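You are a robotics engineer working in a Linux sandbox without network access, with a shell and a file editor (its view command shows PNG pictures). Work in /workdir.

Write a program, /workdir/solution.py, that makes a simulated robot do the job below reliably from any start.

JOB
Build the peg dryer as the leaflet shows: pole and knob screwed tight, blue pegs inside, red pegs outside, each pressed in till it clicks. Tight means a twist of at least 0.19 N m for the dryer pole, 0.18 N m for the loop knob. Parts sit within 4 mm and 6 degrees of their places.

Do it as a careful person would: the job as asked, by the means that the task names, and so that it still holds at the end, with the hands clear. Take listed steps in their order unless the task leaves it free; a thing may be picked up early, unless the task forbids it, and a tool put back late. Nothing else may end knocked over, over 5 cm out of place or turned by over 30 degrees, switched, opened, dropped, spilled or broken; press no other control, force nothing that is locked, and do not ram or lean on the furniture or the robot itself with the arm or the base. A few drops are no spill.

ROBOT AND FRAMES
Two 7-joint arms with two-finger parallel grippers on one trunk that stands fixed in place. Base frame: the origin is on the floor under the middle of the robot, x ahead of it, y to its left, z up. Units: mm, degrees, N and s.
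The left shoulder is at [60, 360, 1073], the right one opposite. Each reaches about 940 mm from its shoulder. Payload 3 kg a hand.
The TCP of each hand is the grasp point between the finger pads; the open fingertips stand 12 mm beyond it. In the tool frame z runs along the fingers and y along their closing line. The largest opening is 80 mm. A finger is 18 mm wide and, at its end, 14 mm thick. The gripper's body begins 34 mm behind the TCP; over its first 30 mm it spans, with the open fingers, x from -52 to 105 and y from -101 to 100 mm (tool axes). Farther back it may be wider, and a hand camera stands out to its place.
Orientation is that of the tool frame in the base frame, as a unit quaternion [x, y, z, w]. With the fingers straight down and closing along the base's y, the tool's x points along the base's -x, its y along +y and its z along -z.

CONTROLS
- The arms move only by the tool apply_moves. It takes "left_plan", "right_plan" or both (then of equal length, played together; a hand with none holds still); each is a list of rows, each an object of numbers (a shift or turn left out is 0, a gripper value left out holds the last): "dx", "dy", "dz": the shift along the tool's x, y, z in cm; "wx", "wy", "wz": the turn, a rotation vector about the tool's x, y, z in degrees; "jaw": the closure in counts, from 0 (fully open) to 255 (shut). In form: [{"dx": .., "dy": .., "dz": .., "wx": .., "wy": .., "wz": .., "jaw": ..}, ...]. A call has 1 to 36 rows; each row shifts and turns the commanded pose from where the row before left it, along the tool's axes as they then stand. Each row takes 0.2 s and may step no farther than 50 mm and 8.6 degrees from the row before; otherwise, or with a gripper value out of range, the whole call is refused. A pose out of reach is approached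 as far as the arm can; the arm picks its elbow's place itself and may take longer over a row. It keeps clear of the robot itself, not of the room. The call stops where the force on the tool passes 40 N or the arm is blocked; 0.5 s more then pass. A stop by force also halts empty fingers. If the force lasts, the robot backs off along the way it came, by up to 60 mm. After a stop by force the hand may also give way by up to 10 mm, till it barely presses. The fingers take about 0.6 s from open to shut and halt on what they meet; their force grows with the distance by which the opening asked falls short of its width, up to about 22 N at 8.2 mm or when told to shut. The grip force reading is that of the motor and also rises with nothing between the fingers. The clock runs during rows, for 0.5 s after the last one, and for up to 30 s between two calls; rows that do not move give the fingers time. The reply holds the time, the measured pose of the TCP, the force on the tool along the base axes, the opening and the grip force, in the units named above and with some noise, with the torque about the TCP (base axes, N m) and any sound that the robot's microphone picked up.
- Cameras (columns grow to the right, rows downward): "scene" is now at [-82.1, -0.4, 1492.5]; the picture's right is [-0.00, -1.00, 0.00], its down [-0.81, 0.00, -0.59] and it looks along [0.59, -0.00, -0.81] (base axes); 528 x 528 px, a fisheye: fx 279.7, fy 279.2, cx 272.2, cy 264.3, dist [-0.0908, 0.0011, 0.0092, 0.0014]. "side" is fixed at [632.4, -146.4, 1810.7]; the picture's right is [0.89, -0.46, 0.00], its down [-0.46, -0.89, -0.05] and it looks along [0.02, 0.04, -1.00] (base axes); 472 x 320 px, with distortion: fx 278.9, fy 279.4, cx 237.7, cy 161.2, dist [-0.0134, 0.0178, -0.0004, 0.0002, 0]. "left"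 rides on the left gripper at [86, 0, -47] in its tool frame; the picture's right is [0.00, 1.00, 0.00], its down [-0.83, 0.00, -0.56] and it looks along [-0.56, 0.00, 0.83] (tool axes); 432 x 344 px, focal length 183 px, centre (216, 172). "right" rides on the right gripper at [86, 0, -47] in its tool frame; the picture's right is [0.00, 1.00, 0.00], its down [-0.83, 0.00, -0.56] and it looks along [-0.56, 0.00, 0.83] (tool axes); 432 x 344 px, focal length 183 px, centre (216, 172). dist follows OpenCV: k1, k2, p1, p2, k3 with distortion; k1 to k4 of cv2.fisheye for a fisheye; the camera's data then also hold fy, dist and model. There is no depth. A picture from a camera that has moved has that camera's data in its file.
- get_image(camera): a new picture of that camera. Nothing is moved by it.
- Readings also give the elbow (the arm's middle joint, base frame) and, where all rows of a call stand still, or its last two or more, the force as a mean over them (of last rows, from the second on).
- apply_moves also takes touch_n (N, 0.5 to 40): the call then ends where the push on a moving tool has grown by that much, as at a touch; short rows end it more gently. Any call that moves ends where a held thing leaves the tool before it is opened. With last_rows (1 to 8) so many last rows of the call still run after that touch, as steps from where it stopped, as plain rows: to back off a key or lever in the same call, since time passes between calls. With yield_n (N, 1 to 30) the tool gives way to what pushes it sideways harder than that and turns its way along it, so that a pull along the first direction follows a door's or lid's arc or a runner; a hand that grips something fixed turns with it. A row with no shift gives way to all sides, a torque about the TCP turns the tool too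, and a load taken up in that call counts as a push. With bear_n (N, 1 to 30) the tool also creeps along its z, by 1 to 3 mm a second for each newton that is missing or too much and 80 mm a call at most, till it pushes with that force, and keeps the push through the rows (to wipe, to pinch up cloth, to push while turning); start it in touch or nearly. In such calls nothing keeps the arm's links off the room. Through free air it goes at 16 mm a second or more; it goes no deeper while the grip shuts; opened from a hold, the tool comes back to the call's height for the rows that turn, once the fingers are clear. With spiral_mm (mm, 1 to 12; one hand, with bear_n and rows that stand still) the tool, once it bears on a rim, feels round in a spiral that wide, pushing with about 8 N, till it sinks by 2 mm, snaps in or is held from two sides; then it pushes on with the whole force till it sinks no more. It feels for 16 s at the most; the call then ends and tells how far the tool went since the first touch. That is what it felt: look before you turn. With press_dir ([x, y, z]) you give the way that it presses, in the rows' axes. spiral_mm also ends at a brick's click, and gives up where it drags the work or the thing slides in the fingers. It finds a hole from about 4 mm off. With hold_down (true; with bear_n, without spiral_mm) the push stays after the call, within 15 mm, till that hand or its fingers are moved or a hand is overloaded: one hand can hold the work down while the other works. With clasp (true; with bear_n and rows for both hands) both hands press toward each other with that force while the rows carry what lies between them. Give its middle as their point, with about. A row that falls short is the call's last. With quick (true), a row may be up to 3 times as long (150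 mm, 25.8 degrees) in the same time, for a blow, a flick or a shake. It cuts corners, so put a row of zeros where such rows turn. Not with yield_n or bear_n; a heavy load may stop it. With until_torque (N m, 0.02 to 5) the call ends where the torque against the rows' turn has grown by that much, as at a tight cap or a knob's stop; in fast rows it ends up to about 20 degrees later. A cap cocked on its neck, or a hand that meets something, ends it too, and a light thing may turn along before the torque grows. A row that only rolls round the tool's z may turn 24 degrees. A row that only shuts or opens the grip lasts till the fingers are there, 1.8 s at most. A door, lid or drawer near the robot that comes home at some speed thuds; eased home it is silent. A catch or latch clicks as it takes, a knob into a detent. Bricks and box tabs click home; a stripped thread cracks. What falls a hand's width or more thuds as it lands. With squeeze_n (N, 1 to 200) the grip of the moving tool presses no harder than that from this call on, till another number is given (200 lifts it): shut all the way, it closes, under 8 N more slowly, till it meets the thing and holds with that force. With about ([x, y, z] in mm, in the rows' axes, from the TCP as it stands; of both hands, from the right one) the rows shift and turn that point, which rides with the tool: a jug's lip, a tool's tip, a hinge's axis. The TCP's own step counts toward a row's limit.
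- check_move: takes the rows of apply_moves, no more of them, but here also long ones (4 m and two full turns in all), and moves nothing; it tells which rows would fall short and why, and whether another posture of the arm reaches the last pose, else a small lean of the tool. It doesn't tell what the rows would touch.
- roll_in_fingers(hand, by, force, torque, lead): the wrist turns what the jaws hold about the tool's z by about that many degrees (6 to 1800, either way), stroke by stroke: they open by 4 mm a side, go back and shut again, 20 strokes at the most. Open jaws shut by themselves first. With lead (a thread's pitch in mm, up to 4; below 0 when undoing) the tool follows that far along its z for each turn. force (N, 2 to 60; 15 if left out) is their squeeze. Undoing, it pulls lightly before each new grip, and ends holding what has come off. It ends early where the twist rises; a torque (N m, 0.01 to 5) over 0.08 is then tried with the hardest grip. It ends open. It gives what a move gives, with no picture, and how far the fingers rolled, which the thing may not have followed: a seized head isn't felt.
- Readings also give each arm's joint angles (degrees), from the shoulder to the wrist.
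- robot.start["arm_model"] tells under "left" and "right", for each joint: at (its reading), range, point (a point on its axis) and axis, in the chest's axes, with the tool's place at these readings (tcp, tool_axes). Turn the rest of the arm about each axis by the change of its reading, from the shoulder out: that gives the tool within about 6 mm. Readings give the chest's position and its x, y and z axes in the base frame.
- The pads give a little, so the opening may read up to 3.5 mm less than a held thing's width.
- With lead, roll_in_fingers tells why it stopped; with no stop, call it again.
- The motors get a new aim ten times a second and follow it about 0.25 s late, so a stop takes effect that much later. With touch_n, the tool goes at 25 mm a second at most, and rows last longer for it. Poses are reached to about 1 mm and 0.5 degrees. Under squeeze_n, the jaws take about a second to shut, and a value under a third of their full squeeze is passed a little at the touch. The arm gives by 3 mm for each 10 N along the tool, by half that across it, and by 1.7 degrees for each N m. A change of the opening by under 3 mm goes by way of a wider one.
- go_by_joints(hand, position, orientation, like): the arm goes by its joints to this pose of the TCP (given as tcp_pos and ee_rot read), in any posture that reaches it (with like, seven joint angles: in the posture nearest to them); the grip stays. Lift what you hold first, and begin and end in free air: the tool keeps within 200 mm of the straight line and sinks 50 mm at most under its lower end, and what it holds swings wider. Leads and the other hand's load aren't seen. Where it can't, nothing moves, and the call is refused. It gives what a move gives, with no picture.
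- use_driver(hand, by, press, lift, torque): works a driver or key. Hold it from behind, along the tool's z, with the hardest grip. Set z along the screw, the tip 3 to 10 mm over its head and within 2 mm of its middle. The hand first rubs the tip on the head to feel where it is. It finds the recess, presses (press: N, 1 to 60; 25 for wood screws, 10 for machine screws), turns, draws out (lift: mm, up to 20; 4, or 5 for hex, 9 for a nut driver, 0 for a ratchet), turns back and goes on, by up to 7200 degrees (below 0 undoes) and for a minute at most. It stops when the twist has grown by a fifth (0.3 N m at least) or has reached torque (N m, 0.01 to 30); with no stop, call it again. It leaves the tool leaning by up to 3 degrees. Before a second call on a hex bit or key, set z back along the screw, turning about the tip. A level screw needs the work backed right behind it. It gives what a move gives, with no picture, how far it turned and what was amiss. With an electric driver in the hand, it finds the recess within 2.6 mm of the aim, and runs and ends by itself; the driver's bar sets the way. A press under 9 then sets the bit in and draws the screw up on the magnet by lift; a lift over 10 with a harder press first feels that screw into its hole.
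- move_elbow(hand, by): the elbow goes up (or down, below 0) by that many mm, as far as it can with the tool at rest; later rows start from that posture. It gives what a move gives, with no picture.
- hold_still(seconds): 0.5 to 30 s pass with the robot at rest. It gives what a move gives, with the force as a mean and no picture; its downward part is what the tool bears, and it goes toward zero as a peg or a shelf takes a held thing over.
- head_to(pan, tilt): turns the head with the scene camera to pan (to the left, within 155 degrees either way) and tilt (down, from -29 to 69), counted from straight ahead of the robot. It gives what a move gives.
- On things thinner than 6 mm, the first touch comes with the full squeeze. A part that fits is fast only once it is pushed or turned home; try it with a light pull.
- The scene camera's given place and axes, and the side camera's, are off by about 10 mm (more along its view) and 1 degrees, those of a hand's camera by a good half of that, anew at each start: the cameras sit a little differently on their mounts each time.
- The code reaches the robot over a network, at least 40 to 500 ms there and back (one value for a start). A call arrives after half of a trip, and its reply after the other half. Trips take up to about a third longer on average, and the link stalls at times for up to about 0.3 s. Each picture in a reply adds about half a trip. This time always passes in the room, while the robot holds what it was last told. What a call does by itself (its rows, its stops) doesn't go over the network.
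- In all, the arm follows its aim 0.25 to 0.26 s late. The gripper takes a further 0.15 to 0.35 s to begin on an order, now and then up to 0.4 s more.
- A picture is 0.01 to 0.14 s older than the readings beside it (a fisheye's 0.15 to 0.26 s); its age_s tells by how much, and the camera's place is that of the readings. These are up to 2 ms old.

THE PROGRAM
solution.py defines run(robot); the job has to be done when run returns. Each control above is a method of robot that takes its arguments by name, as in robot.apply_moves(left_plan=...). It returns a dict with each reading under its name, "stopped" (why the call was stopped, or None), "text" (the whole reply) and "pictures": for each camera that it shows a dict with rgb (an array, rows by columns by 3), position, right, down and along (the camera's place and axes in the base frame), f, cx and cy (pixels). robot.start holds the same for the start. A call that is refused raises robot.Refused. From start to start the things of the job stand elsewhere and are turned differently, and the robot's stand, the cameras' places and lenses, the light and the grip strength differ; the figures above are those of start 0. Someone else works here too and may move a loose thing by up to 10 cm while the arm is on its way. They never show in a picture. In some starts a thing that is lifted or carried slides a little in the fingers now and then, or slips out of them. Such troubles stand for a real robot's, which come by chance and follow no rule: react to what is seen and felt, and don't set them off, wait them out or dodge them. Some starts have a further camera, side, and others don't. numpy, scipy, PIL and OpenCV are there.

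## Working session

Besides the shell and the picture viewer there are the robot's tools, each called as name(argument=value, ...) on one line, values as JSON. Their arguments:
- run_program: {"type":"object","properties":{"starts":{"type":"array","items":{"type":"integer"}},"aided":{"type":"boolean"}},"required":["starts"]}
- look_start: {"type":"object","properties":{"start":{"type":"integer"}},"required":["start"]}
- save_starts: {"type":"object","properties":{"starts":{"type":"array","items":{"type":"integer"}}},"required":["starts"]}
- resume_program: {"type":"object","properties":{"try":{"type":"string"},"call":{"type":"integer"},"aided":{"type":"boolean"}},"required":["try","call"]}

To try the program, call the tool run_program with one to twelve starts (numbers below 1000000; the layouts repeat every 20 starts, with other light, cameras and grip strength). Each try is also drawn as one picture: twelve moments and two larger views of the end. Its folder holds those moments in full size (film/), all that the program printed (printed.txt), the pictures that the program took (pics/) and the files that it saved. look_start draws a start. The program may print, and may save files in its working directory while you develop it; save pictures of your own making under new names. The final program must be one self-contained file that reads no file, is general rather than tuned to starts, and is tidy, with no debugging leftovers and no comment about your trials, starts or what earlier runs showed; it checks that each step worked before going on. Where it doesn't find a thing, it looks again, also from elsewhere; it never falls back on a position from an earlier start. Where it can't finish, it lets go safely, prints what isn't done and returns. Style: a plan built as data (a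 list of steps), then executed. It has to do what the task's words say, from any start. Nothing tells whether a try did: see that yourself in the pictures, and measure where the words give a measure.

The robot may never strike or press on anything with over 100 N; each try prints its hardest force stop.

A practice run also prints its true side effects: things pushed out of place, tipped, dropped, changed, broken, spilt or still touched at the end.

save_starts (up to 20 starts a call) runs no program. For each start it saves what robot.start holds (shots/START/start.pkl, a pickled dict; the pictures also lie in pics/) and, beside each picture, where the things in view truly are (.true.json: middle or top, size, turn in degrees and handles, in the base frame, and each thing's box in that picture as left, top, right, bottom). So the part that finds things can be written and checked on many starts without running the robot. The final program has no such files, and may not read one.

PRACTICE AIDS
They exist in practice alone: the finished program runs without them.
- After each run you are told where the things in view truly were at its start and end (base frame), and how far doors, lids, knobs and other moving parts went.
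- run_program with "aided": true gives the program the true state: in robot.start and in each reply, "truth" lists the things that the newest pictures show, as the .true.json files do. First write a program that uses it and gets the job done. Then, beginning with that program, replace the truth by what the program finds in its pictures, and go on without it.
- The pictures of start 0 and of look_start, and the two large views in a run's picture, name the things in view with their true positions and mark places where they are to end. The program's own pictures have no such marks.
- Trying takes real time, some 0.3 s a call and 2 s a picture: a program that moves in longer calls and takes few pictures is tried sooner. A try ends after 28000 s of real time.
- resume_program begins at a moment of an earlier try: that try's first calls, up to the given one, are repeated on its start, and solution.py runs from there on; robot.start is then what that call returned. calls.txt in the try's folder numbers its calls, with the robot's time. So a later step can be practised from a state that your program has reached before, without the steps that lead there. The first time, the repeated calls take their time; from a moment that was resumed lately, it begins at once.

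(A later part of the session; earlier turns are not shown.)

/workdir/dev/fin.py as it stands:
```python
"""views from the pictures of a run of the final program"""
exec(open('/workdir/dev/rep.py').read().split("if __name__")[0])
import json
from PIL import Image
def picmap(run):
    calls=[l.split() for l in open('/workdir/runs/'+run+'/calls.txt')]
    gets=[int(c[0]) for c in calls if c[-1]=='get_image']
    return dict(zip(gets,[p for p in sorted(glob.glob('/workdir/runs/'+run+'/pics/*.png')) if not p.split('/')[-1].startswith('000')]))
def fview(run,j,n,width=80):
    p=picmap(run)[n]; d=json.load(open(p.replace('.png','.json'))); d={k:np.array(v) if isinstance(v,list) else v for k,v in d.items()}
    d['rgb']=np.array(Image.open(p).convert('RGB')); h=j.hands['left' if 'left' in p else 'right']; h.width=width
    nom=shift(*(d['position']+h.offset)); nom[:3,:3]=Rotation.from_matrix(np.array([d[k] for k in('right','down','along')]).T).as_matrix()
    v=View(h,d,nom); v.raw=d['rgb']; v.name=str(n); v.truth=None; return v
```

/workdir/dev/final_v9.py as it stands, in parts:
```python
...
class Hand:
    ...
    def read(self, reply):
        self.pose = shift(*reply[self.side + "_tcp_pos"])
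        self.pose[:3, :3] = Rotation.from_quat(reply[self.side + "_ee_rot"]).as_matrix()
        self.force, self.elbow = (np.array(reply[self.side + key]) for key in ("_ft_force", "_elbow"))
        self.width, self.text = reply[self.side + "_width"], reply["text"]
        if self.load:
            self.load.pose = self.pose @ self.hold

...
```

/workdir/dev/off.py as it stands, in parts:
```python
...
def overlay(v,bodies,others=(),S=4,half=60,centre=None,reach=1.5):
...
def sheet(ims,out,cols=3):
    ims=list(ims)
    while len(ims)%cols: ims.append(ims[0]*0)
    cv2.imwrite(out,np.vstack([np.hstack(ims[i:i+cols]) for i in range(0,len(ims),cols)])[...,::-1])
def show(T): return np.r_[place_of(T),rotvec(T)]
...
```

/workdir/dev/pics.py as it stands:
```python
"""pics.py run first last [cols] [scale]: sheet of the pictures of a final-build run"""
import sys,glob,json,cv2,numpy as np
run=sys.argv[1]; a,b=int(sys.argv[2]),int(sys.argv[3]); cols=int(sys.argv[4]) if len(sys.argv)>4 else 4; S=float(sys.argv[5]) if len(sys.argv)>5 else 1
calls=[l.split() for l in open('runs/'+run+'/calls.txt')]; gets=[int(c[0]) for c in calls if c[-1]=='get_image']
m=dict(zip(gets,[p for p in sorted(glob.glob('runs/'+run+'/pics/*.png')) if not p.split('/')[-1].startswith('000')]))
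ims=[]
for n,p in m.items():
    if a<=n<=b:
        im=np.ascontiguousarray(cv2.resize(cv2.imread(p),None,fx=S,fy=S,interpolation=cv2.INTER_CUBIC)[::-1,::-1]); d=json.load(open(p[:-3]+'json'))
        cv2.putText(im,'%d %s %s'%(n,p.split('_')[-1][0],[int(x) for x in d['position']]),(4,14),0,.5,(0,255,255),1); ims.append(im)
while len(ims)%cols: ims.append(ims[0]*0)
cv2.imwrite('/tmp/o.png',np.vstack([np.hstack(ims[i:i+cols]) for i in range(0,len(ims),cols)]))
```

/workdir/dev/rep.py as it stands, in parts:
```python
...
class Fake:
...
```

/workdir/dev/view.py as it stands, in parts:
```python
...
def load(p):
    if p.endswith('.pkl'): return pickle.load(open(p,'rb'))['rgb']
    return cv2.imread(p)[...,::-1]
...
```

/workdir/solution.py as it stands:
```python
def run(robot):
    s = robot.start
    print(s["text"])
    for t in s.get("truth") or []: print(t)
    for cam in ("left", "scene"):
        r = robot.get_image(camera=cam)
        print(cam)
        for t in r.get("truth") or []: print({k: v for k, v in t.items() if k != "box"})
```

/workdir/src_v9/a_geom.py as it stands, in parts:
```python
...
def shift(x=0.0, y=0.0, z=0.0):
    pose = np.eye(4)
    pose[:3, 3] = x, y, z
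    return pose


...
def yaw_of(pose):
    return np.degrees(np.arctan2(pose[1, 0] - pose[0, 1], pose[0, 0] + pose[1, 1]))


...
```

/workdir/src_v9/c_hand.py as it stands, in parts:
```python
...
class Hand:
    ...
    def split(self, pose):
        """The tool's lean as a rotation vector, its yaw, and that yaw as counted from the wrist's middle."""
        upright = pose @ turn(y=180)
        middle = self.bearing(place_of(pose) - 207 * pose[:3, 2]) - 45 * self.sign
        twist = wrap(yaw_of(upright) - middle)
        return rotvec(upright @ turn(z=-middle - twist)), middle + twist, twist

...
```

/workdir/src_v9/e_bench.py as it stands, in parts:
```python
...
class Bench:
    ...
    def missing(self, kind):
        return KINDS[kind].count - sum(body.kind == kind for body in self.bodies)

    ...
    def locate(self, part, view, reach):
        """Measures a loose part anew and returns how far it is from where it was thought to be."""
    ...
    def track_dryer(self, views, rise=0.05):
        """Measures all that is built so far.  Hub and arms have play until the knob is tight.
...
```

resume_program(try="035_start128", call=177, aided=true)

```text
start 128: the program ran to its end; ended at 410 s after 2 calls; force stops 0; side effects: dryer arm is still touched; picture: runs/037_start128/film.png
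truly, at the start (base frame, mm): weighted foot middle [750.0, -16.0, 767.0], turned -89.0 degrees; drip dish middle [815.0, -240.0, 758.0], turned -89.0 degrees; square hub middle [616.0, 145.0, 760.0], turned -89.0 degrees; lock disc middle [614.0, 240.0, 753.0], turned -89.0 degrees; dryer arm middle [700.0, 263.0, 766.0], turned -89.0 degrees; dryer arm middle [752.0, 264.0, 766.0], turned -89.0 degrees; dryer arm middle [804.0, 265.0, 766.0], turned -89.0 degrees; dryer arm middle [856.0, 266.0, 766.0], turned -89.0 degrees; dryer pole middle [829.0, -390.0, 855.0], turned -89.0 degrees; loop knob middle [612.0, 330.0, 770.0], turned -89.0 degrees; fork peg middle [620.0, -352.0, 790.0], turned -89.0 degrees; fork peg middle [665.0, -351.0, 790.0], turned -89.0 degrees; fork peg middle [618.0, -262.0, 790.0], turned -89.0 degrees; fork peg middle [662.0, -216.0, 790.0], turned -89.0 degrees; fork peg middle [619.0, -307.0, 790.0], turned -89.0 degrees; fork peg middle [664.0, -306.0, 790.0], turned -89.0 degrees
truly, at the end (base frame, mm): weighted foot middle [657.0, -35.0, 767.0], turned -103.0 degrees; drip dish middle [657.0, -35.0, 772.0], turned -102.0 degrees; square hub middle [656.0, -36.0, 922.0], turned -116.0 degrees; lock disc middle [614.0, 240.0, 753.0], turned -89.0 degrees; dryer arm middle [722.0, -68.0, 928.0], turned -26.0 degrees; dryer arm middle [590.0, -4.0, 928.0], turned 154.0 degrees; dryer arm middle [688.0, 30.0, 928.0], turned 64.0 degrees; dryer arm middle [623.0, -102.0, 973.0], turned -116.0 degrees; dryer pole middle [657.0, -35.0, 870.0], turned -71.0 degrees; loop knob middle [612.0, 330.0, 770.0], turned -89.0 degrees; fork peg middle [620.0, -352.0, 790.0], turned -89.0 degrees; fork peg middle [665.0, -351.0, 790.0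], turned -89.0 degrees; fork peg middle [618.0, -262.0, 790.0], turned -89.0 degrees; fork peg middle [662.0, -216.0, 790.0], turned -89.0 degrees; fork peg middle [619.0, -307.0, 790.0], turned -89.0 degrees; fork peg middle [664.0, -306.0, 790.0], turned -89.0 degrees
': 'fork peg', 'centre': [619.0, -307.0, 790.0], 'size': [20.0, 20.0, 66.0], 'yaw': -89.0, 'tilt': 0, 'foot_top_z': [757.0, 823.0]}
{'name': 'fork peg', 'centre': [664.0, -306.0, 790.0], 'size': [20.0, 20.0, 66.0], 'yaw': -89.0, 'tilt': 0, 'foot_top_z': [757.0, 823.0]}
scene
{'name': 'weighted foot', 'centre': [657.0, -35.0, 767.0], 'size': [152.0, 152.0, 36.0], 'yaw': -103.0, 'tilt': 0, 'foot_top_z': [749.0, 785.0]}
{'name': 'drip dish', 'centre': [657.0, -35.0, 772.0], 'size': [140.0, 140.0, 18.0], 'yaw': -102.0, 'tilt': 0, 'foot_top_z': [763.0, 781.0]}
{'name': 'square hub', 'centre': [656.0, -36.0, 922.0], 'size': [56.0, 56.0, 22.0], 'yaw': -116.0, 'tilt': 0, 'foot_top_z': [911.0, 933.0]}
{'name': 'lock disc', 'centre': [614.0, 240.0, 753.0], 'size': [54.0, 54.0, 9.0], 'yaw': -89.0, 'tilt': 0, 'foot_top_z': [749.0, 758.0]}
{'name': 'dryer arm', 'centre': [722.0, -68.0, 928.0], 'size': [122.0, 22.0, 29.0], 'yaw': -26.0, 'tilt': 3, 'foot_top_z': [910.0, 946.0]}
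{'name': 'dryer arm', 'centre': [590.0, -4.0, 928.0], 'size': [122.0, 22.0, 29.0], 'yaw': 154.0, 'tilt': 3, 'foot_top_z': [910.0, 946.0]}
{'name': 'dryer arm', 'centre': [688.0, 30.0, 928.0], 'size': [122.0, 22.0, 29.0], 'yaw': 64.0, 'tilt': 3, 'foot_top_z': [910.0, 946.0]}
{'name': 'dryer arm', 'centre': [623.0, -102.0, 973.0], 'size': [122.0, 22.0, 29.0], 'yaw': -116.0, 'tilt': 0, 'foot_top_z': [958.0, 988.0]}
{'name': 'dryer pole', 'centre': [657.0, -35.0, 870.0], 'size': [36.0, 36.0, 197.0], 'yaw': -71.0, 'tilt': 0, 'foot_top_z': [771.0, 968.0]}
{'name': 'loop knob', 'centre': [612.0, 330.0, 770.0], 'size': [32.0, 30.0, 43.0], 'yaw': -89.0, 'tilt': 0, 'foot_top_z': [749.0, 791.0]}
{'name': 'fork peg', 'centre': [620.0, -352.0, 790.0], 'size': [20.0, 20.0, 66.0], 'yaw': -89.0, 'tilt': 0, 'foot_top_z': [757.0, 823.0]}
{'name': 'fork peg', 'centre': [665.0, -351.0, 790.0], 'size': [20.0, 20.0, 66.0], 'yaw': -89.0, 'tilt': 0, 'foot_top_z': [757.0, 823.0]}
{'name': 'fork peg', 'centre': [618.0, -262.0, 790.0], 'size': [20.0, 20.0, 66.0], 'yaw': -89.0, 'tilt': 0, 'foot_top_z': [757.0, 823.0]}
{'name': 'fork peg', 'centre': [662.0, -216.0, 790.0], 'size': [20.0, 20.0, 66.0], 'yaw': -89.0, 'tilt': 0, 'foot_top_z': [757.0, 823.0]}
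{'name': 'fork peg', 'centre': [619.0, -307.0, 790.0], 'size': [20.0, 20.0, 66.0], 'yaw': -89.0, 'tilt': 0, 'foot_top_z': [757.0, 823.0]}
{'name': 'fork peg', 'centre': [664.0, -306.0, 790.0], 'size': [20.0, 20.0, 66.0], 'yaw': -89.0, 'tilt': 0, 'foot_top_z': [757.0, 823.0]}
```

```bash
cd /workdir; cp dev/final_v9.py solution.py; ls runs/037_start128/pics runs/036_start128/pics; head -12 runs/037_start128/printed.txt; cat > /tmp/a.py <<'E'
exec(open('/workdir/dev/fin.py').read())
m=picmap('035_start128')
fs=[m[178],sorted(glob.glob('runs/037_start128/pics/*left.png'))[-1],m[181],m[175]]
for f in fs: print(f,open(f[:-3]+'json').read())
ims=[np.ascontiguousarray(cv2.resize(cv2.imread(f),None,fx=2,fy=2,interpolation=cv2.INTER_CUBIC)[::-1,::-1,::-1]) for f in fs]
sheet(ims,'/tmp/o.png',2)
E
python3 /tmp/a.py
```

```text
runs/036_start128/pics:
213_left.json
213_left.png
214_scene.json
214_scene.png

runs/037_start128/pics:
215_left.json
215_left.png
216_scene.json
216_scene.png
time: 409.8
left_tcp_pos: [638.8, -70.0, 990.7]
left_ee_rot: [0.848, 0.531, 0.003, -0.001]
left_ft_force: [0.6, -0.1, -0.8]
left_mean force: [0.47, -0.15, -0.36]
left_torque: [0.0, 0.01, 0.0]
left_width: 20.8
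left_grip_force: 43.0
left_joint angles: [26.9, 36.0, 13.1, 79.3, -8.8, 65.7, -74.7]
left_elbow: [275.8, 229.5, 1284.1]
right_tcp_pos: [471.3, -400.5, 1048.8]
right_ee_rot: [-0.002, 1.0, -0.001, 0.0]
/workdir/runs/035_start128/pics/213_left.png {"position": [677.5, 6.7, 1039.2], "right": [0.901, -0.4339, 0.0016], "down": [-0.359, -0.7434, 0.5643], "along": [-0.2437, -0.509, -0.8255], "f": 182.9, "cx": 216.0, "cy": 172.0, "age_s": 0.026}
runs/037_start128/pics/215_left.png {"position": [677.0, 6.6, 1038.2], "right": [0.9008, -0.4343, 0.0013], "down": [-0.3609, -0.7468, 0.5586], "along": [-0.2417, -0.5036, -0.8294], "f": 182.9, "cx": 216.0, "cy": 172.0, "age_s": 0.026}
/workdir/runs/035_start128/pics/216_left.png {"position": [551.1, -56.2, 1075.0], "right": [-0.1942, 0.9809, -0.0037], "down": [0.8107, 0.1626, 0.5625], "along": [0.5524, 0.1062, -0.8268], "f": 182.9, "cx": 216.0, "cy": 172.0, "age_s": 0.027}
/workdir/runs/035_start128/pics/210_left.png {"position": [801.5, 388.2, 831.7], "right": [0.9995, 0.0325, -0.0019], "down": [0.028, -0.828, 0.5601], "along": [0.0167, -0.5599, -0.8285], "f": 182.9, "cx": 216.0, "cy": 172.0, "age_s": 0.033}
```

View /tmp/o.png

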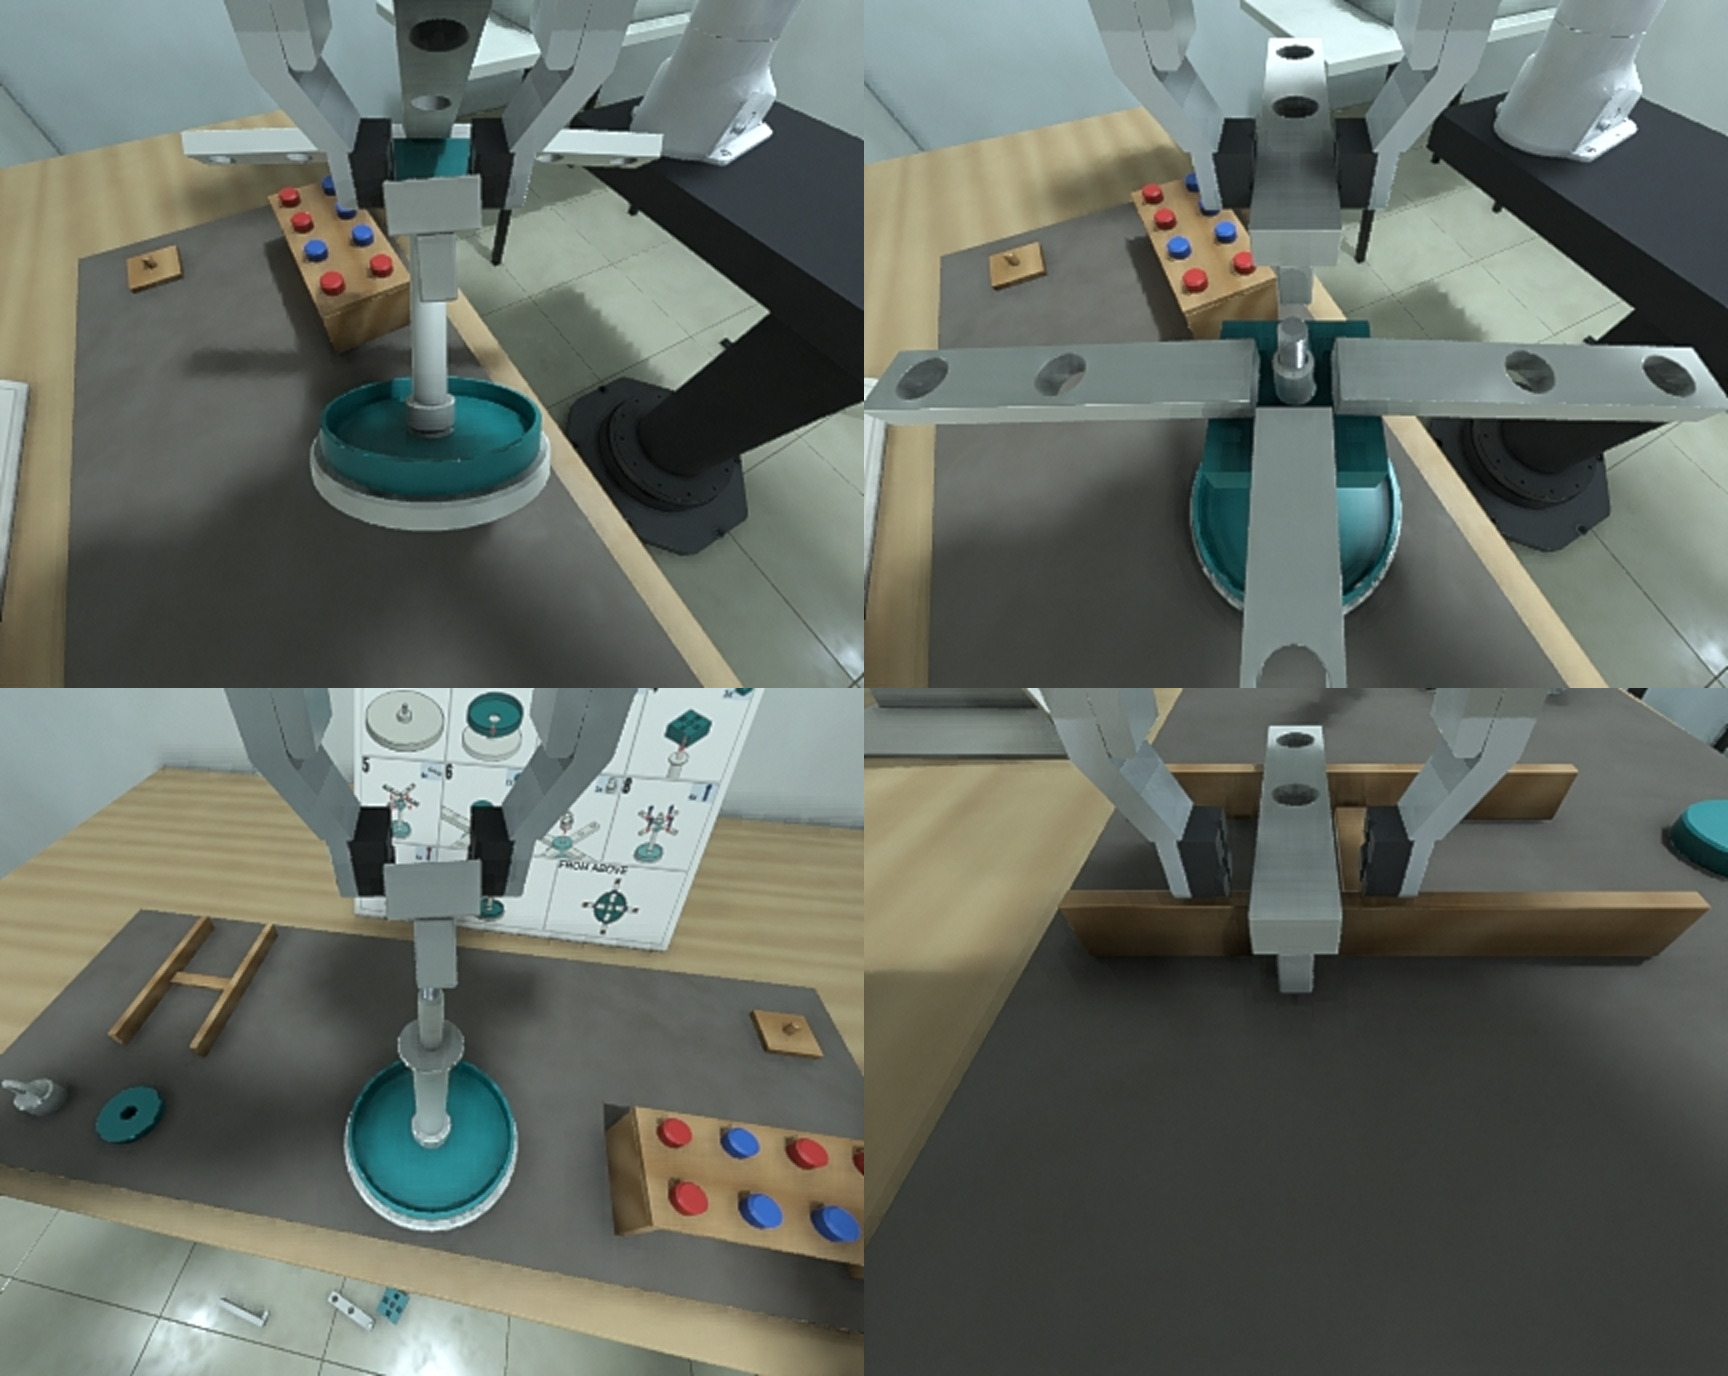

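```bash
cd /workdir; awk 'NR>95 && NR<260{printf "%s:%d:%s ", $1,$2,substr($4,1,1)} END{print ""}' runs/035_start125/calls.txt; python3 dev/pics.py 035_start125 104 178 5 0.85
```

```text
96:215:a 97:215:g 98:217:a 99:218:a 100:219:a 101:219:g 102:221:a 103:222:a 104:225:a 105:231:a 106:234:a 107:234:g 108:238:a 109:238:g 110:240:m 111:244:a 112:244:g 113:246:m 114:251:a 115:254:a 116:254:g 117:258:a 118:258:g 119:262:a 120:262:g 121:265:a 122:265:g 123:269:a 124:269:g 125:271:a 126:273:a 127:275:a 128:277:a 129:280:a 130:284:a 131:285:g 132:288:a 133:288:g 134:292:a 135:293:g 136:299:a 137:302:a 138:302:g 139:306:a 140:306:g 141:307:a 142:309:a 143:311:a 144:314:a 145:316:a 146:316:g 147:320:a 148:320:g 149:324:a 150:324:g 151:326:m 152:333:a 153:333:g 154:336:a 155:336:g 156:340:a 157:340:g 158:343:a 159:344:g 160:356:m 161:357:a 162:358:g 163:362:a 164:362:g 165:364:a 166:369:a 167:369:g 168:371:a 169:371:g 170:374:a 171:376:a 172:377:a 173:379:a 174:380:a 175:382:a 176:384:a 177:385:a 178:387:a 179:388:a 180:390:a 181:392:a 182:395:a 183:396:a 184:398:a 185:401:a 186:406:a 187:406:g 188:411:a 189:414:a 190:421:a 191:421:g 192:424:a 193:424:g 194:428:a 195:428:g 196:431:a 197:431:g 198:445:a 199:445:g 200:449:a 201:449:g 202:453:a 203:453:g 204:457:a 205:458:g 206:461:a 207:462:g 208:464:a 209:469:a 210:469:g 211:471:a 212:471:g 213:475:a 214:477:a 215:478:a 216:480:a 217:482:a 218:483:a 219:485:a 220:487:a 221:488:a 222:490:a 223:492:a 224:493:a 225:495:a 226:497:a 227:499:a 228:501:a 229:506:a 230:506:g 231:510:a 232:510:g 233:514:a 234:514:g 235:516:a 236:516:g 237:519:a 238:521:a 239:524:a 240:525:a 241:527:a 242:529:a 243:530:a 244:532:a 245:534:a 246:535:a 247:537:a 248:538:a 249:543:a 250:546:a 251:546:g 252:551:a 253:551:g 254:555:a 255:555:g 256:557:a 257:562:a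 258:562:g 259:566:a 
```

View /tmp/o.png

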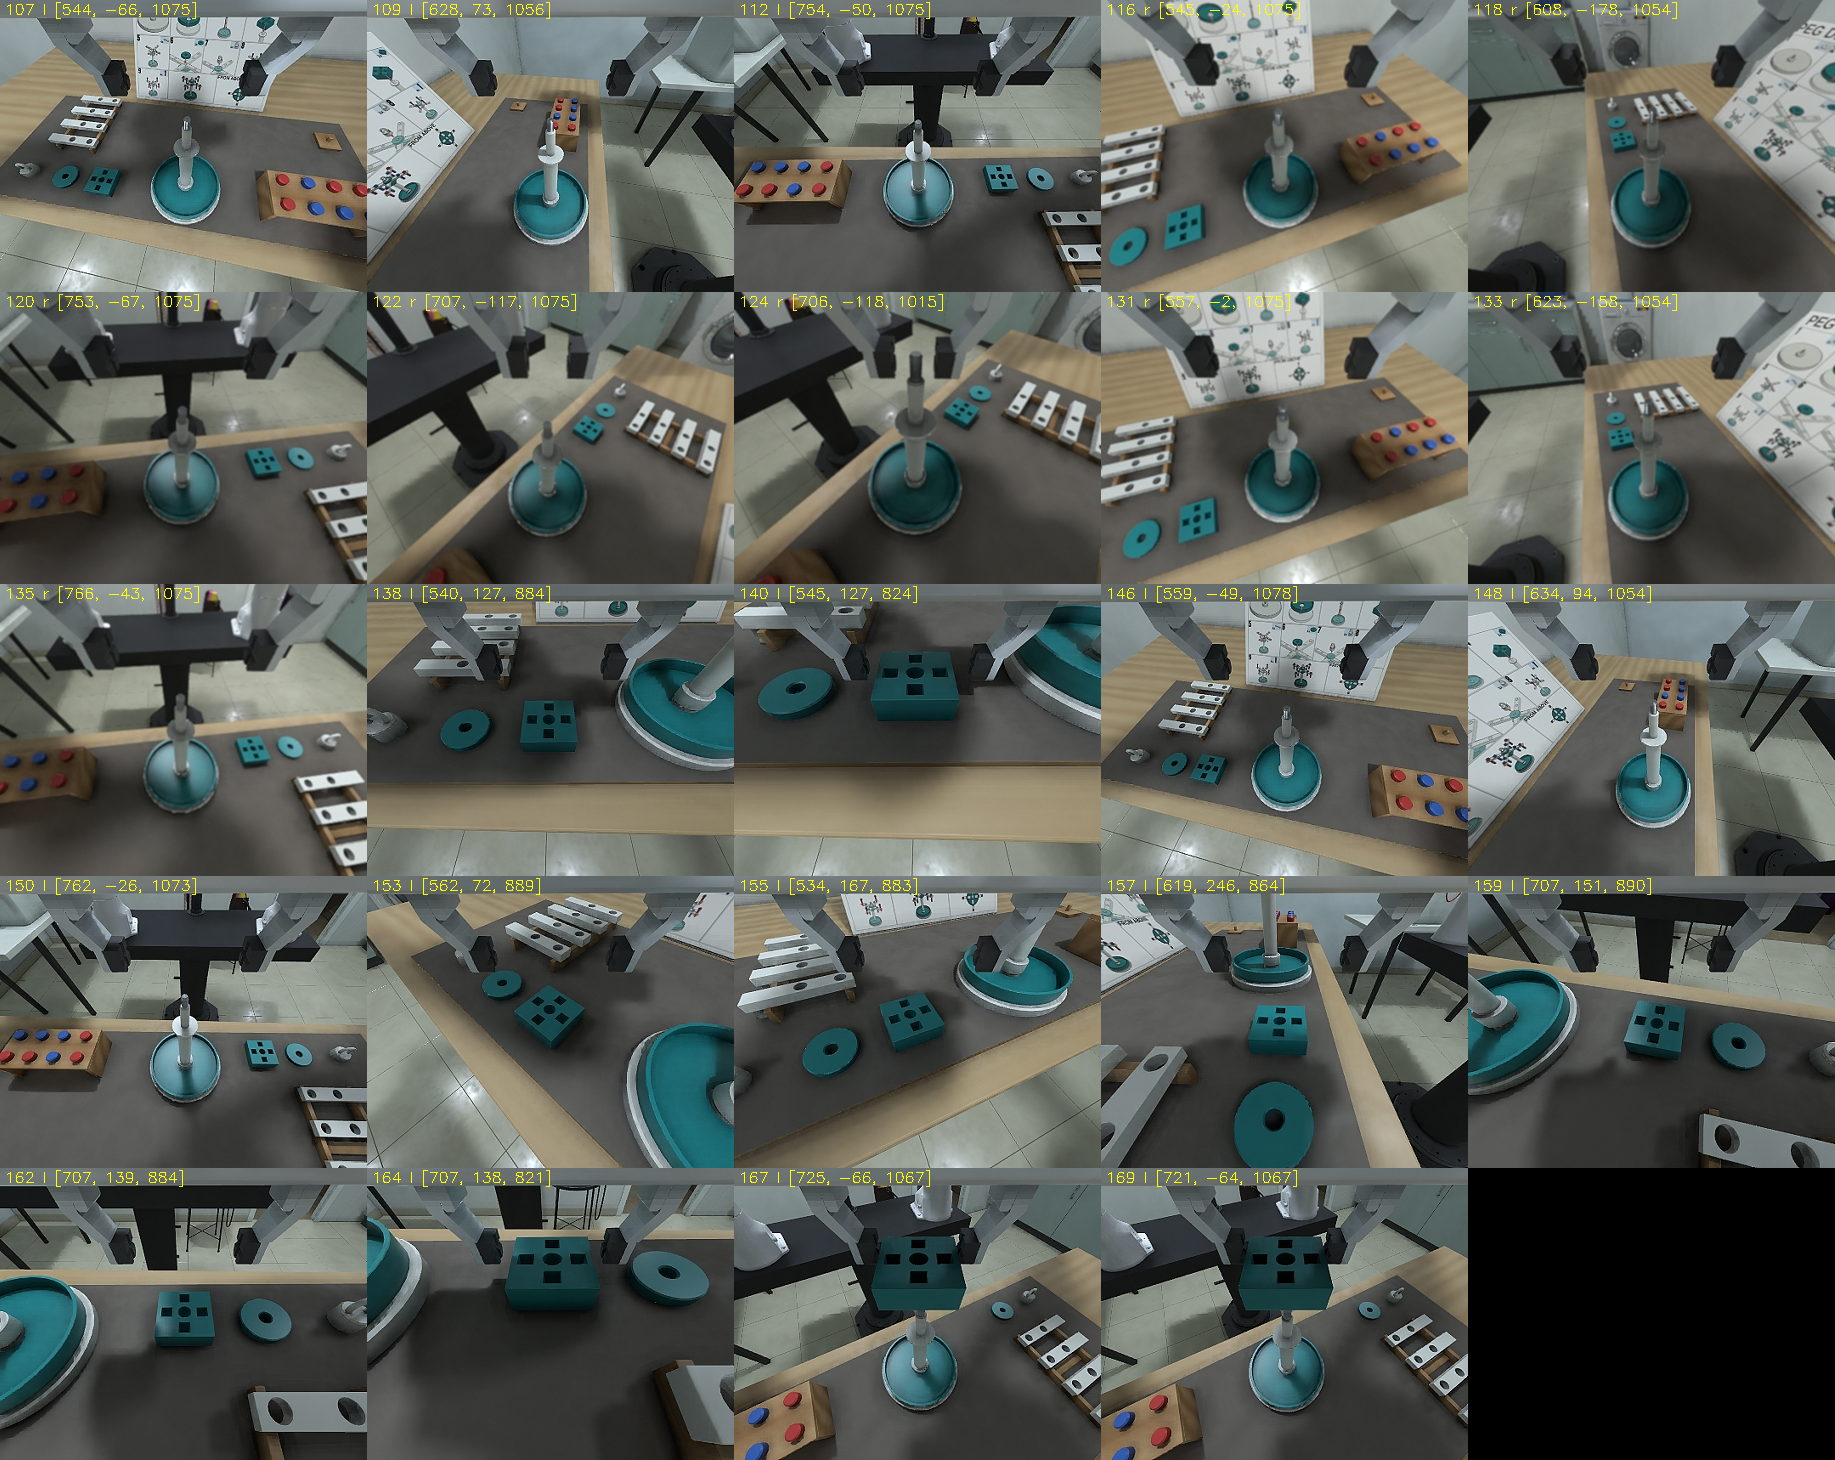

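```bash
cd /workdir; cat > dev/fsurvey.py <<'E'
"""replays the surveys of final-build runs: fsurvey.py run..."""
exec(open('/workdir/dev/fin.py').read())
def truth(run):
    n=int(run.split('start')[1])%20
    return n
def survey(run,sides=(1,2),verbose=True):
    m=picmap(run); r=Fake(); r.start=dict(_st); j=Job(r); out={}
    for i in sides:
        side=PLAN[i].hand; h=j.hand=j.hands[side]; ns=[n for n,p in m.items() if side in p.split('/')[-1]][:8]
        h.offset=np.zeros(3); vs=[fview(run,j,n) for n in ns]; out[side]=vs
        j.outlooks=lambda: iter([vs[:2]]); j.look_round=lambda *a: vs[2:]
        try: j.survey(**PLAN[i].details)
        except Trouble as e: print('TROUBLE',e)
        if verbose:
            print(run,side,'mount',show(h.mount),'table %.1f'%j.table,{k:j.missing(k) for k in PLAN[i].details['kinds'] if j.missing(k)})
            print('    ',' '.join('%s%s'%(b.kind[:4],np.round(b.middle,1)) for b in j.loose if b.kind in PLAN[i].details['kinds'] and 'peg' not in b.kind))
    return j,out
if sys.argv[0].endswith('fsurvey.py'):
    for run in sys.argv[1:]: survey(run)
E
python3 dev/fsurvey.py 035_start125 035_start124; for s in 124 125; do cat runs/035_start$s/pics/000_left.json; echo; done; cat start0/pics/000_left.json; grep -n "class Refused\|def palm_at\|def fingers_at" -A12 src/a_geom.py | head -60
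```

```text
035_start125 left mount [  0.02  -2.78 -21.17  -0.39   0.37   0.03] table 748.6 {}
     hub[629.3 130.9 759.7] disc[627.3 226.1 753. ] arm[714.2 247.7 766.2] arm[766.1 248.7 766.2] arm[818.2 249.7 766.1] arm[870.2 250.6 766.1] knob[625.7 316.1 769.9]
035_start125 right mount [-1.44 -3.31  0.55 -0.27 -0.32 -0.52] table 748.7 {}
     foot[762.5 -33.3 767.1] dish[ 827.4 -256.7  757.5] pole[ 840.1 -406.4  855.6]
035_start124 left mount [ 4.39  4.02  7.24  0.19 -0.22 -0.3 ] table 748.6 {}
     hub[630.1 145.9 759.5] disc[630.1 241.1 753. ] arm[717.3 260.8 766.2] arm[769.3 260.8 766.2] arm[821.3 260.7 766.2] arm[873.2 260.6 766.1] knob[630.4 331.1 770. ]
035_start124 right mount [ 6.91 -1.91  9.15 -0.27 -0.19  0.14] table 749.2 {}
     foot[760.  -20.  767.7] dish[ 820.  -245.1  758.5] pole[ 830.1 -395.5  855.9]
{"position": [495.7, 198.9, 1146.3], "right": [-0.0008, 1.0, 0.0011], "down": [0.8269, 0.0, 0.5624], "along": [0.5624, 0.0013, -0.8269], "f": 182.9, "cx": 216.0, "cy": 172.0, "age_s": 0.026}
{"position": [325.1, 57.7, 1112.6], "right": [0.0005, 1.0, -0.0009], "down": [0.8274, 0.0001, 0.5616], "along": [0.5616, -0.001, -0.8274], "f": 182.9, "cx": 216.0, "cy": 172.0, "age_s": 0.029}
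{"position": [581.9, 184.0, 1128.8], "right": [0.0004, 1.0, 0.0002], "down": [0.8271, -0.0004, 0.5622], "along": [0.5622, -0.0001, -0.8271], "f": 182.9, "cx": 216.0, "cy": 172.0, "age_s": 0.042}313:def fingers_at(tool, width):
314-    return Body("gripper", tool, finger_shape(round(width)))
315-
316-
317:def palm_at(tool):
318-    return Body("gripper", tool, PALM)
319-
320-
```

```bash
cd /workdir; cat > /tmp/a.py <<'E'
exec(open('/workdir/dev/fsurvey.py').read())
run='035_start125'
j,_=survey(run)
pickle.dump(_state_ if 0 else [(b.kind,b.pose) for b in j.loose]+[(s,h.mount) for s,h in j.hands.items()],open('/tmp/s125.pkl','wb'))
for k,z in (('foot',0),('dish',14),('pole',22)):
    b=[b for b in j.loose if b.kind==k][0]; j.loose.remove(b); b.pose=shift(650,-48,j.table+z); j.built[k]=b
j.hand=j.hands['left']
def tr(ns):
    vs=[fview(run,j,n) for n in ns]
    for _ in range(3):
        try: j.track_dryer(vs,rise=1)
        except Trouble as e: print(e)
    print(ns,'pole',j.built['pole'].middle,'table',j.table)
tr([107,109,112])
j.hand=j.hands['right']; tr([116,118,120]); tr([131,133,135])
j.hand=j.hands['left']
hub=[b for b in j.loose if b.kind=='hub'][0]
ims=[]
for n,r in ((138,15),(140,6)):
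    v=fview(run,j,n,72); print(n,j.locate(hub,v,r),hub.middle,yaw_of(hub.pose),'tool',show(v.tool)); ims.append(overlay(v,[hub,v.riders[1]],j.bodies,S=2,half=None))
tr([146,148,150])
for n,r in ((162,15),(164,6)):
    v=fview(run,j,n,72); print(n,j.locate(hub,v,r),hub.middle,yaw_of(hub.pose),'tool',show(v.tool)); ims.append(overlay(v,[hub,v.riders[1]],j.bodies,S=2,half=None))
sheet(ims,'/tmp/o.png',2)
E
python3 /tmp/a.py
```

```text
035_start125 left mount [  0.02  -2.78 -21.17  -0.39   0.37   0.03] table 748.6 {}
     hub[629.3 130.9 759.7] disc[627.3 226.1 753. ] arm[714.2 247.7 766.2] arm[766.1 248.7 766.2] arm[818.2 249.7 766.1] arm[870.2 250.6 766.1] knob[625.7 316.1 769.9]
035_start125 right mount [-1.44 -3.31  0.55 -0.27 -0.32 -0.52] table 748.7 {}
     foot[762.5 -33.3 767.1] dish[ 827.4 -256.7  757.5] pole[ 840.1 -406.4  855.6]
[107, 109, 112] pole [651.95 -51.09 869.26] table 748.610010984404
[116, 118, 120] pole [651.81 -52.71 869.56] table 748.9086761115822
the dryer has moved
[131, 133, 135] pole [658.71 -31.91 869.6 ] table 748.9461623798759
138 0.32705906217048847 [628.96 131.01 759.86] 1.0363230536441148 tool [625.92 128.27 837.31  -1.24 179.96  -0.01]
140 0.34792259877511694 [629.27 131.13 759.76] 1.0974322656188242 tool [631.03 128.85 776.62  -1.21 179.95  -0.02]
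[146, 148, 150] pole [658.87 -30.17 869.52] table 748.8748733432615
162 7.149394440544069 [630.43 138.18 759.72] 0.8337331704675172 tool [621.6  138.1  836.32 179.84   1.44   0.35]
164 0.23073390415450892 [630.63 138.07 759.67] 1.0108265013198807 tool [622.01 137.39 773.6  179.85   1.46   0.37]
```

View /tmp/o.png

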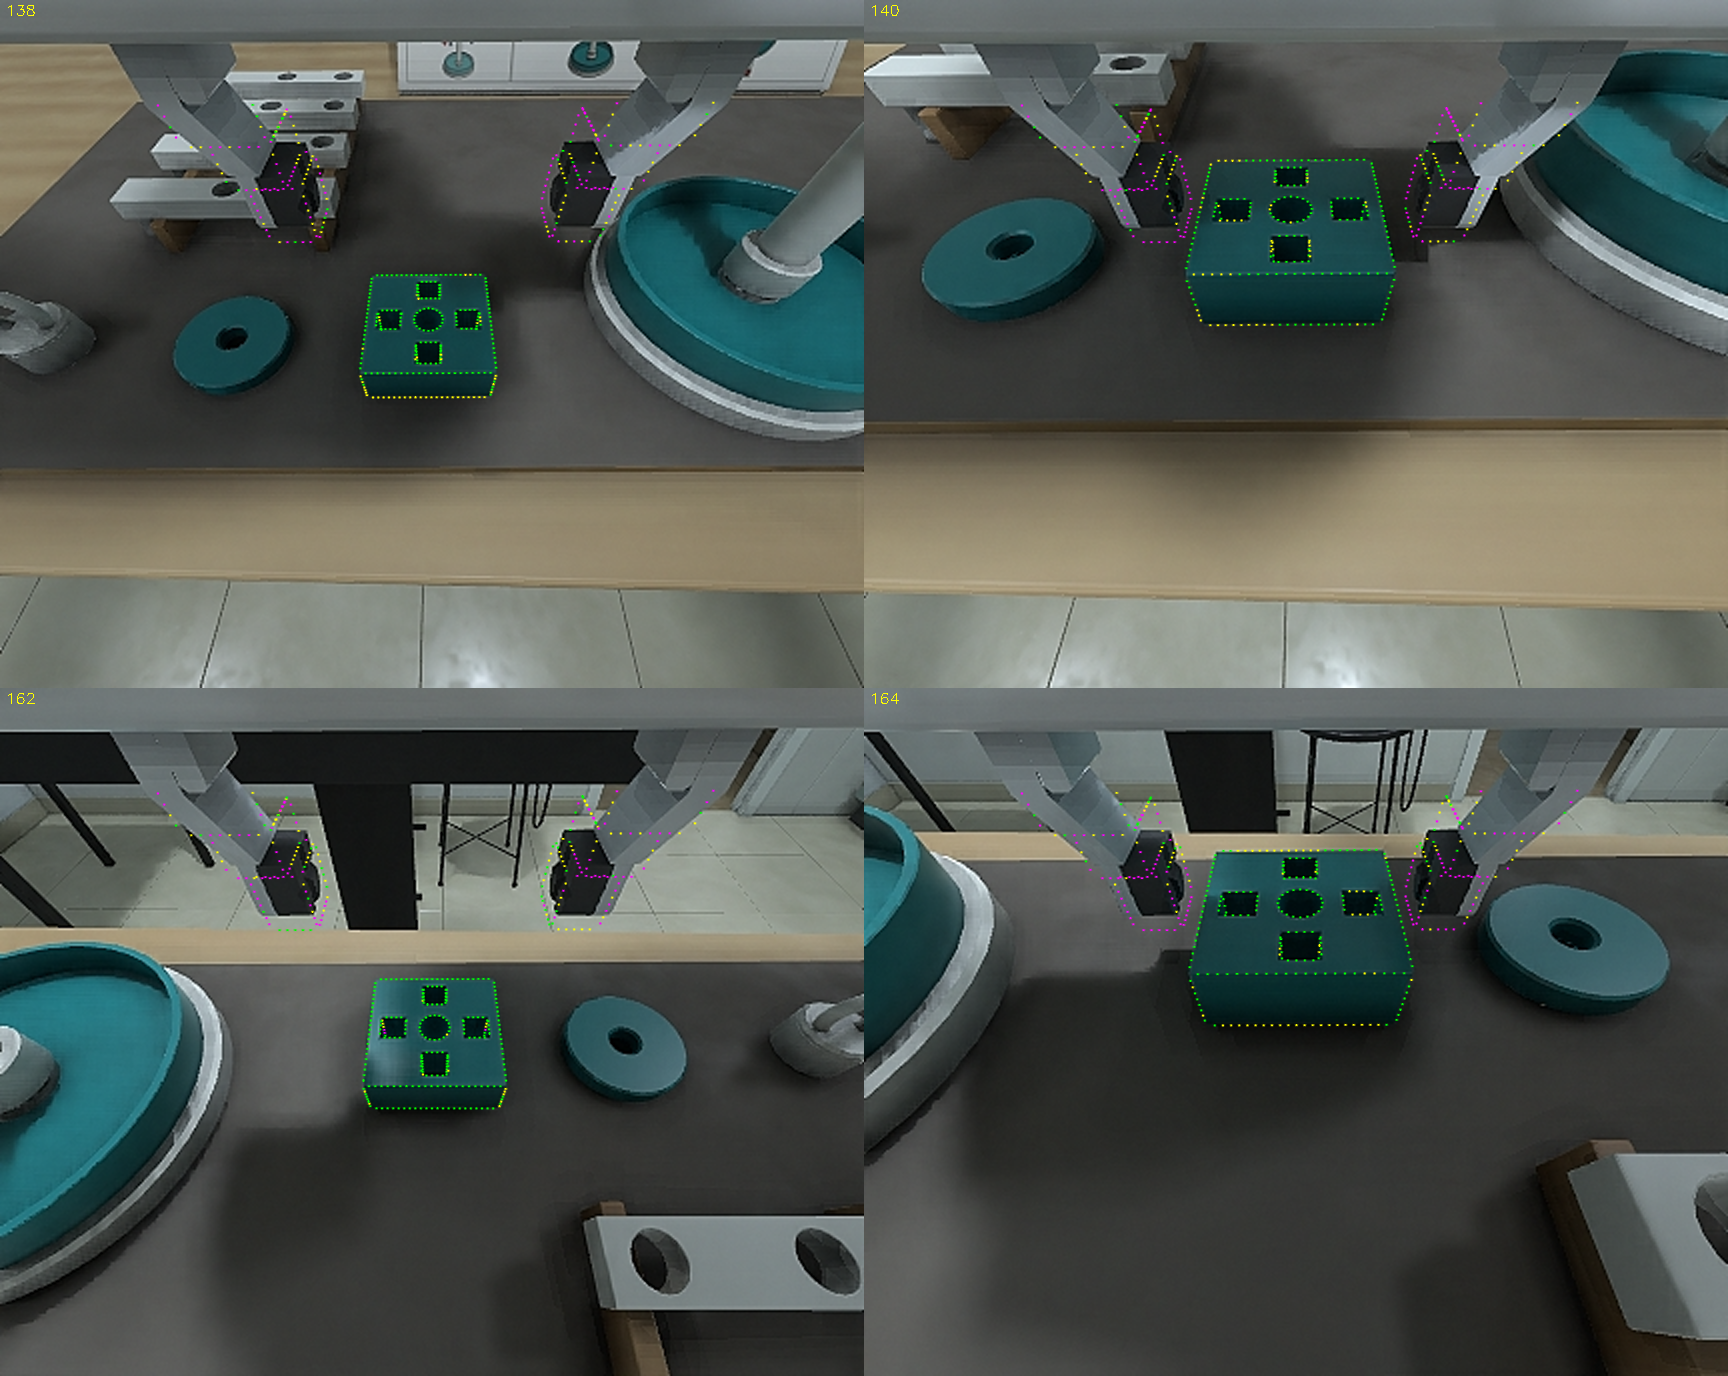

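save_starts(starts=[124,125,128,131])

```text
shots/124: start.pkl, pics/000_scene.true.json, pics/000_right.true.json, pics/000_left.true.json, pics/000_side.true.json
shots/125: start.pkl, pics/000_scene.true.json, pics/000_right.true.json, pics/000_left.true.json, pics/000_side.true.json
shots/128: start.pkl, pics/000_scene.true.json, pics/000_right.true.json, pics/000_left.true.json, pics/000_side.true.json
shots/131: start.pkl, pics/000_scene.true.json, pics/000_right.true.json, pics/000_left.true.json, pics/000_side.true.json
```

```bash
cd /workdir; cat > /tmp/a.py <<'E'
exec(open('/workdir/dev/fin.py').read())
for n in sorted(int(d.split('/')[-1]) for d in glob.glob('shots/*')):
    st=pickle.load(open('shots/%d/start.pkl'%n,'rb')); r=Fake(); r.start=st; j=Job(r)
    print(n,[ (s,h.offset.round(1).tolist()) for s,h in j.hands.items()], [st['pictures'][s]['f'] for s in j.hands], st['pictures']['left']['rgb'].shape)
E
python3 /tmp/a.py; head -50 runs/035_start125/calls.txt | awk '{printf "%s:%d:%s ", $1,$2,substr($4,1,1)} END{print ""}'; ls runs/035_start125/pics | grep png | head -30 | tr '\n' ' '
```

```text
0 [('left', [-0.3, -0.8, 0.2]), ('right', [0.2, 1.1, -0.2])] [182.9, 182.9] (344, 432, 3)
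1 [('left', [-0.8, 0.3, -0.0]), ('right', [0.8, -0.2, -0.2])] [182.9, 182.9] (344, 432, 3)
2 [('left', [-0.6, -0.7, 0.2]), ('right', [0.3, 0.2, -0.2])] [182.9, 182.9] (344, 432, 3)
3 [('left', [-0.5, 0.7, 0.0]), ('right', [0.4, -0.3, 0.2])] [182.9, 182.9] (344, 432, 3)
4 [('left', [0.6, 0.3, 0.2]), ('right', [-0.4, -0.2, -0.2])] [182.9, 182.9] (344, 432, 3)
5 [('left', [0.4, -0.6, 0.2]), ('right', [-0.4, 0.3, 0.0])] [182.9, 182.9] (344, 432, 3)
6 [('left', [0.1, -0.9, -0.0]), ('right', [-0.1, 0.7, -0.1])] [182.9, 182.9] (344, 432, 3)
7 [('left', [-1.2, 0.4, 0.2]), ('right', [0.7, -0.3, -0.1])] [182.9, 182.9] (344, 432, 3)
8 [('left', [-0.5, -0.3, 0.3]), ('right', [0.3, 0.3, -0.0])] [182.9, 182.9] (344, 432, 3)
9 [('left', [-0.7, 0.4, 0.3]), ('right', [0.5, -0.6, -0.2])] [182.9, 182.9] (344, 432, 3)
10 [('left', [-0.9, -0.3, 0.2]), ('right', [0.8, 0.2, 0.0])] [182.9, 182.9] (344, 432, 3)
11 [('left', [-0.9, -0.3, 0.0]), ('right', [0.4, 0.3, -0.1])] [182.9, 182.9] (344, 432, 3)
12 [('left', [1.1, 0.2, 0.1]), ('right', [-0.5, -0.6, -0.2])] [182.9, 182.9] (344, 432, 3)
13 [('left', [-0.4, -0.5, 0.2]), ('right', [0.2, 0.6, 0.0])] [182.9, 182.9] (344, 432, 3)
14 [('left', [0.5, -0.8, 0.2]), ('right', [-0.1, 0.6, -0.1])] [182.9, 182.9] (344, 432, 3)
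15 [('left', [0.3, 0.8, 0.1]), ('right', [-0.2, -0.5, 0.0])] [182.9, 182.9] (344, 432, 3)
16 [('left', [0.9, 0.2, 0.2]), ('right', [-0.6, 0.0, -0.3])] [182.9, 182.9] (344, 432, 3)
17 [('left', [0.8, 0.5, -0.0]), ('right', [-0.6, -0.2, -0.0])] [182.9, 182.9] (344, 432, 3)
18 [('left', [0.8, 0.4, 0.1]), ('right', [-0.4, -0.6, -0.1])] [182.9, 182.9] (344, 432, 3)
19 [('left', [-0.3, 0.4, 0.2]), ('right', [0.5, -0.2, 0.0])] [182.9, 182.9] (344, 432, 3)
114 [('left', [0.3, -1.0, 0.2]), ('right', [-0.1, 0.7, -0.0])] [182.9, 182.9] (344, 432, 3)
124 [('left', [-0.2, -0.6, 0.1]), ('right', [-0.3, 0.4, -0.2])] [182.9, 182.9] (344, 432, 3)
125 [('left', [-4.1, -1.2, 6.4]), ('right', [0.2, 0.8, -0.0])] [182.9, 182.9] (344, 432, 3)
128 [('left', [-0.5, 0.4, 0.0]), ('right', [0.5, -0.3, -0.0])] [182.9, 182.9] (344, 432, 3)
131 [('left', [1.0, 0.1, 0.0]), ('right', [-0.8, 0.1, -0.0])] [182.9, 182.9] (344, 432, 3)
1:2:a 2:4:a 3:6:a 4:6:g 5:8:a 6:8:g 7:22:a 8:22:g 9:26:a 10:26:g 11:29:a 12:29:g 13:33:a 14:34:g 15:35:m 16:36:a 17:37:g 18:40:a 19:40:g 20:44:m 21:50:a 22:52:a 23:52:g 24:54:a 25:54:g 26:60:a 27:60:g 28:64:a 29:64:g 30:67:a 31:67:g 32:71:a 33:71:g 34:73:a 35:73:g 36:76:a 37:76:g 38:83:m 39:86:a 40:86:g 41:90:a 42:90:g 43:92:a 44:94:a 45:94:g 46:97:a 47:100:a 48:100:g 49:102:m 50:104:a 
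000_left.png 000_right.png 000_scene.png 000_side.png 005_left.png 007_left.png 010_left.png 012_left.png 015_left.png 017_left.png 021_left.png 024_left.png 029_right.png 031_right.png 034_right.png 036_right.png 039_right.png 041_right.png 044_right.png 046_right.png 050_right.png 053_right.png 056_right.png 060_right.png 064_right.png 066_right.png 070_right.png 074_right.png 077_right.png 079_right.png 
```

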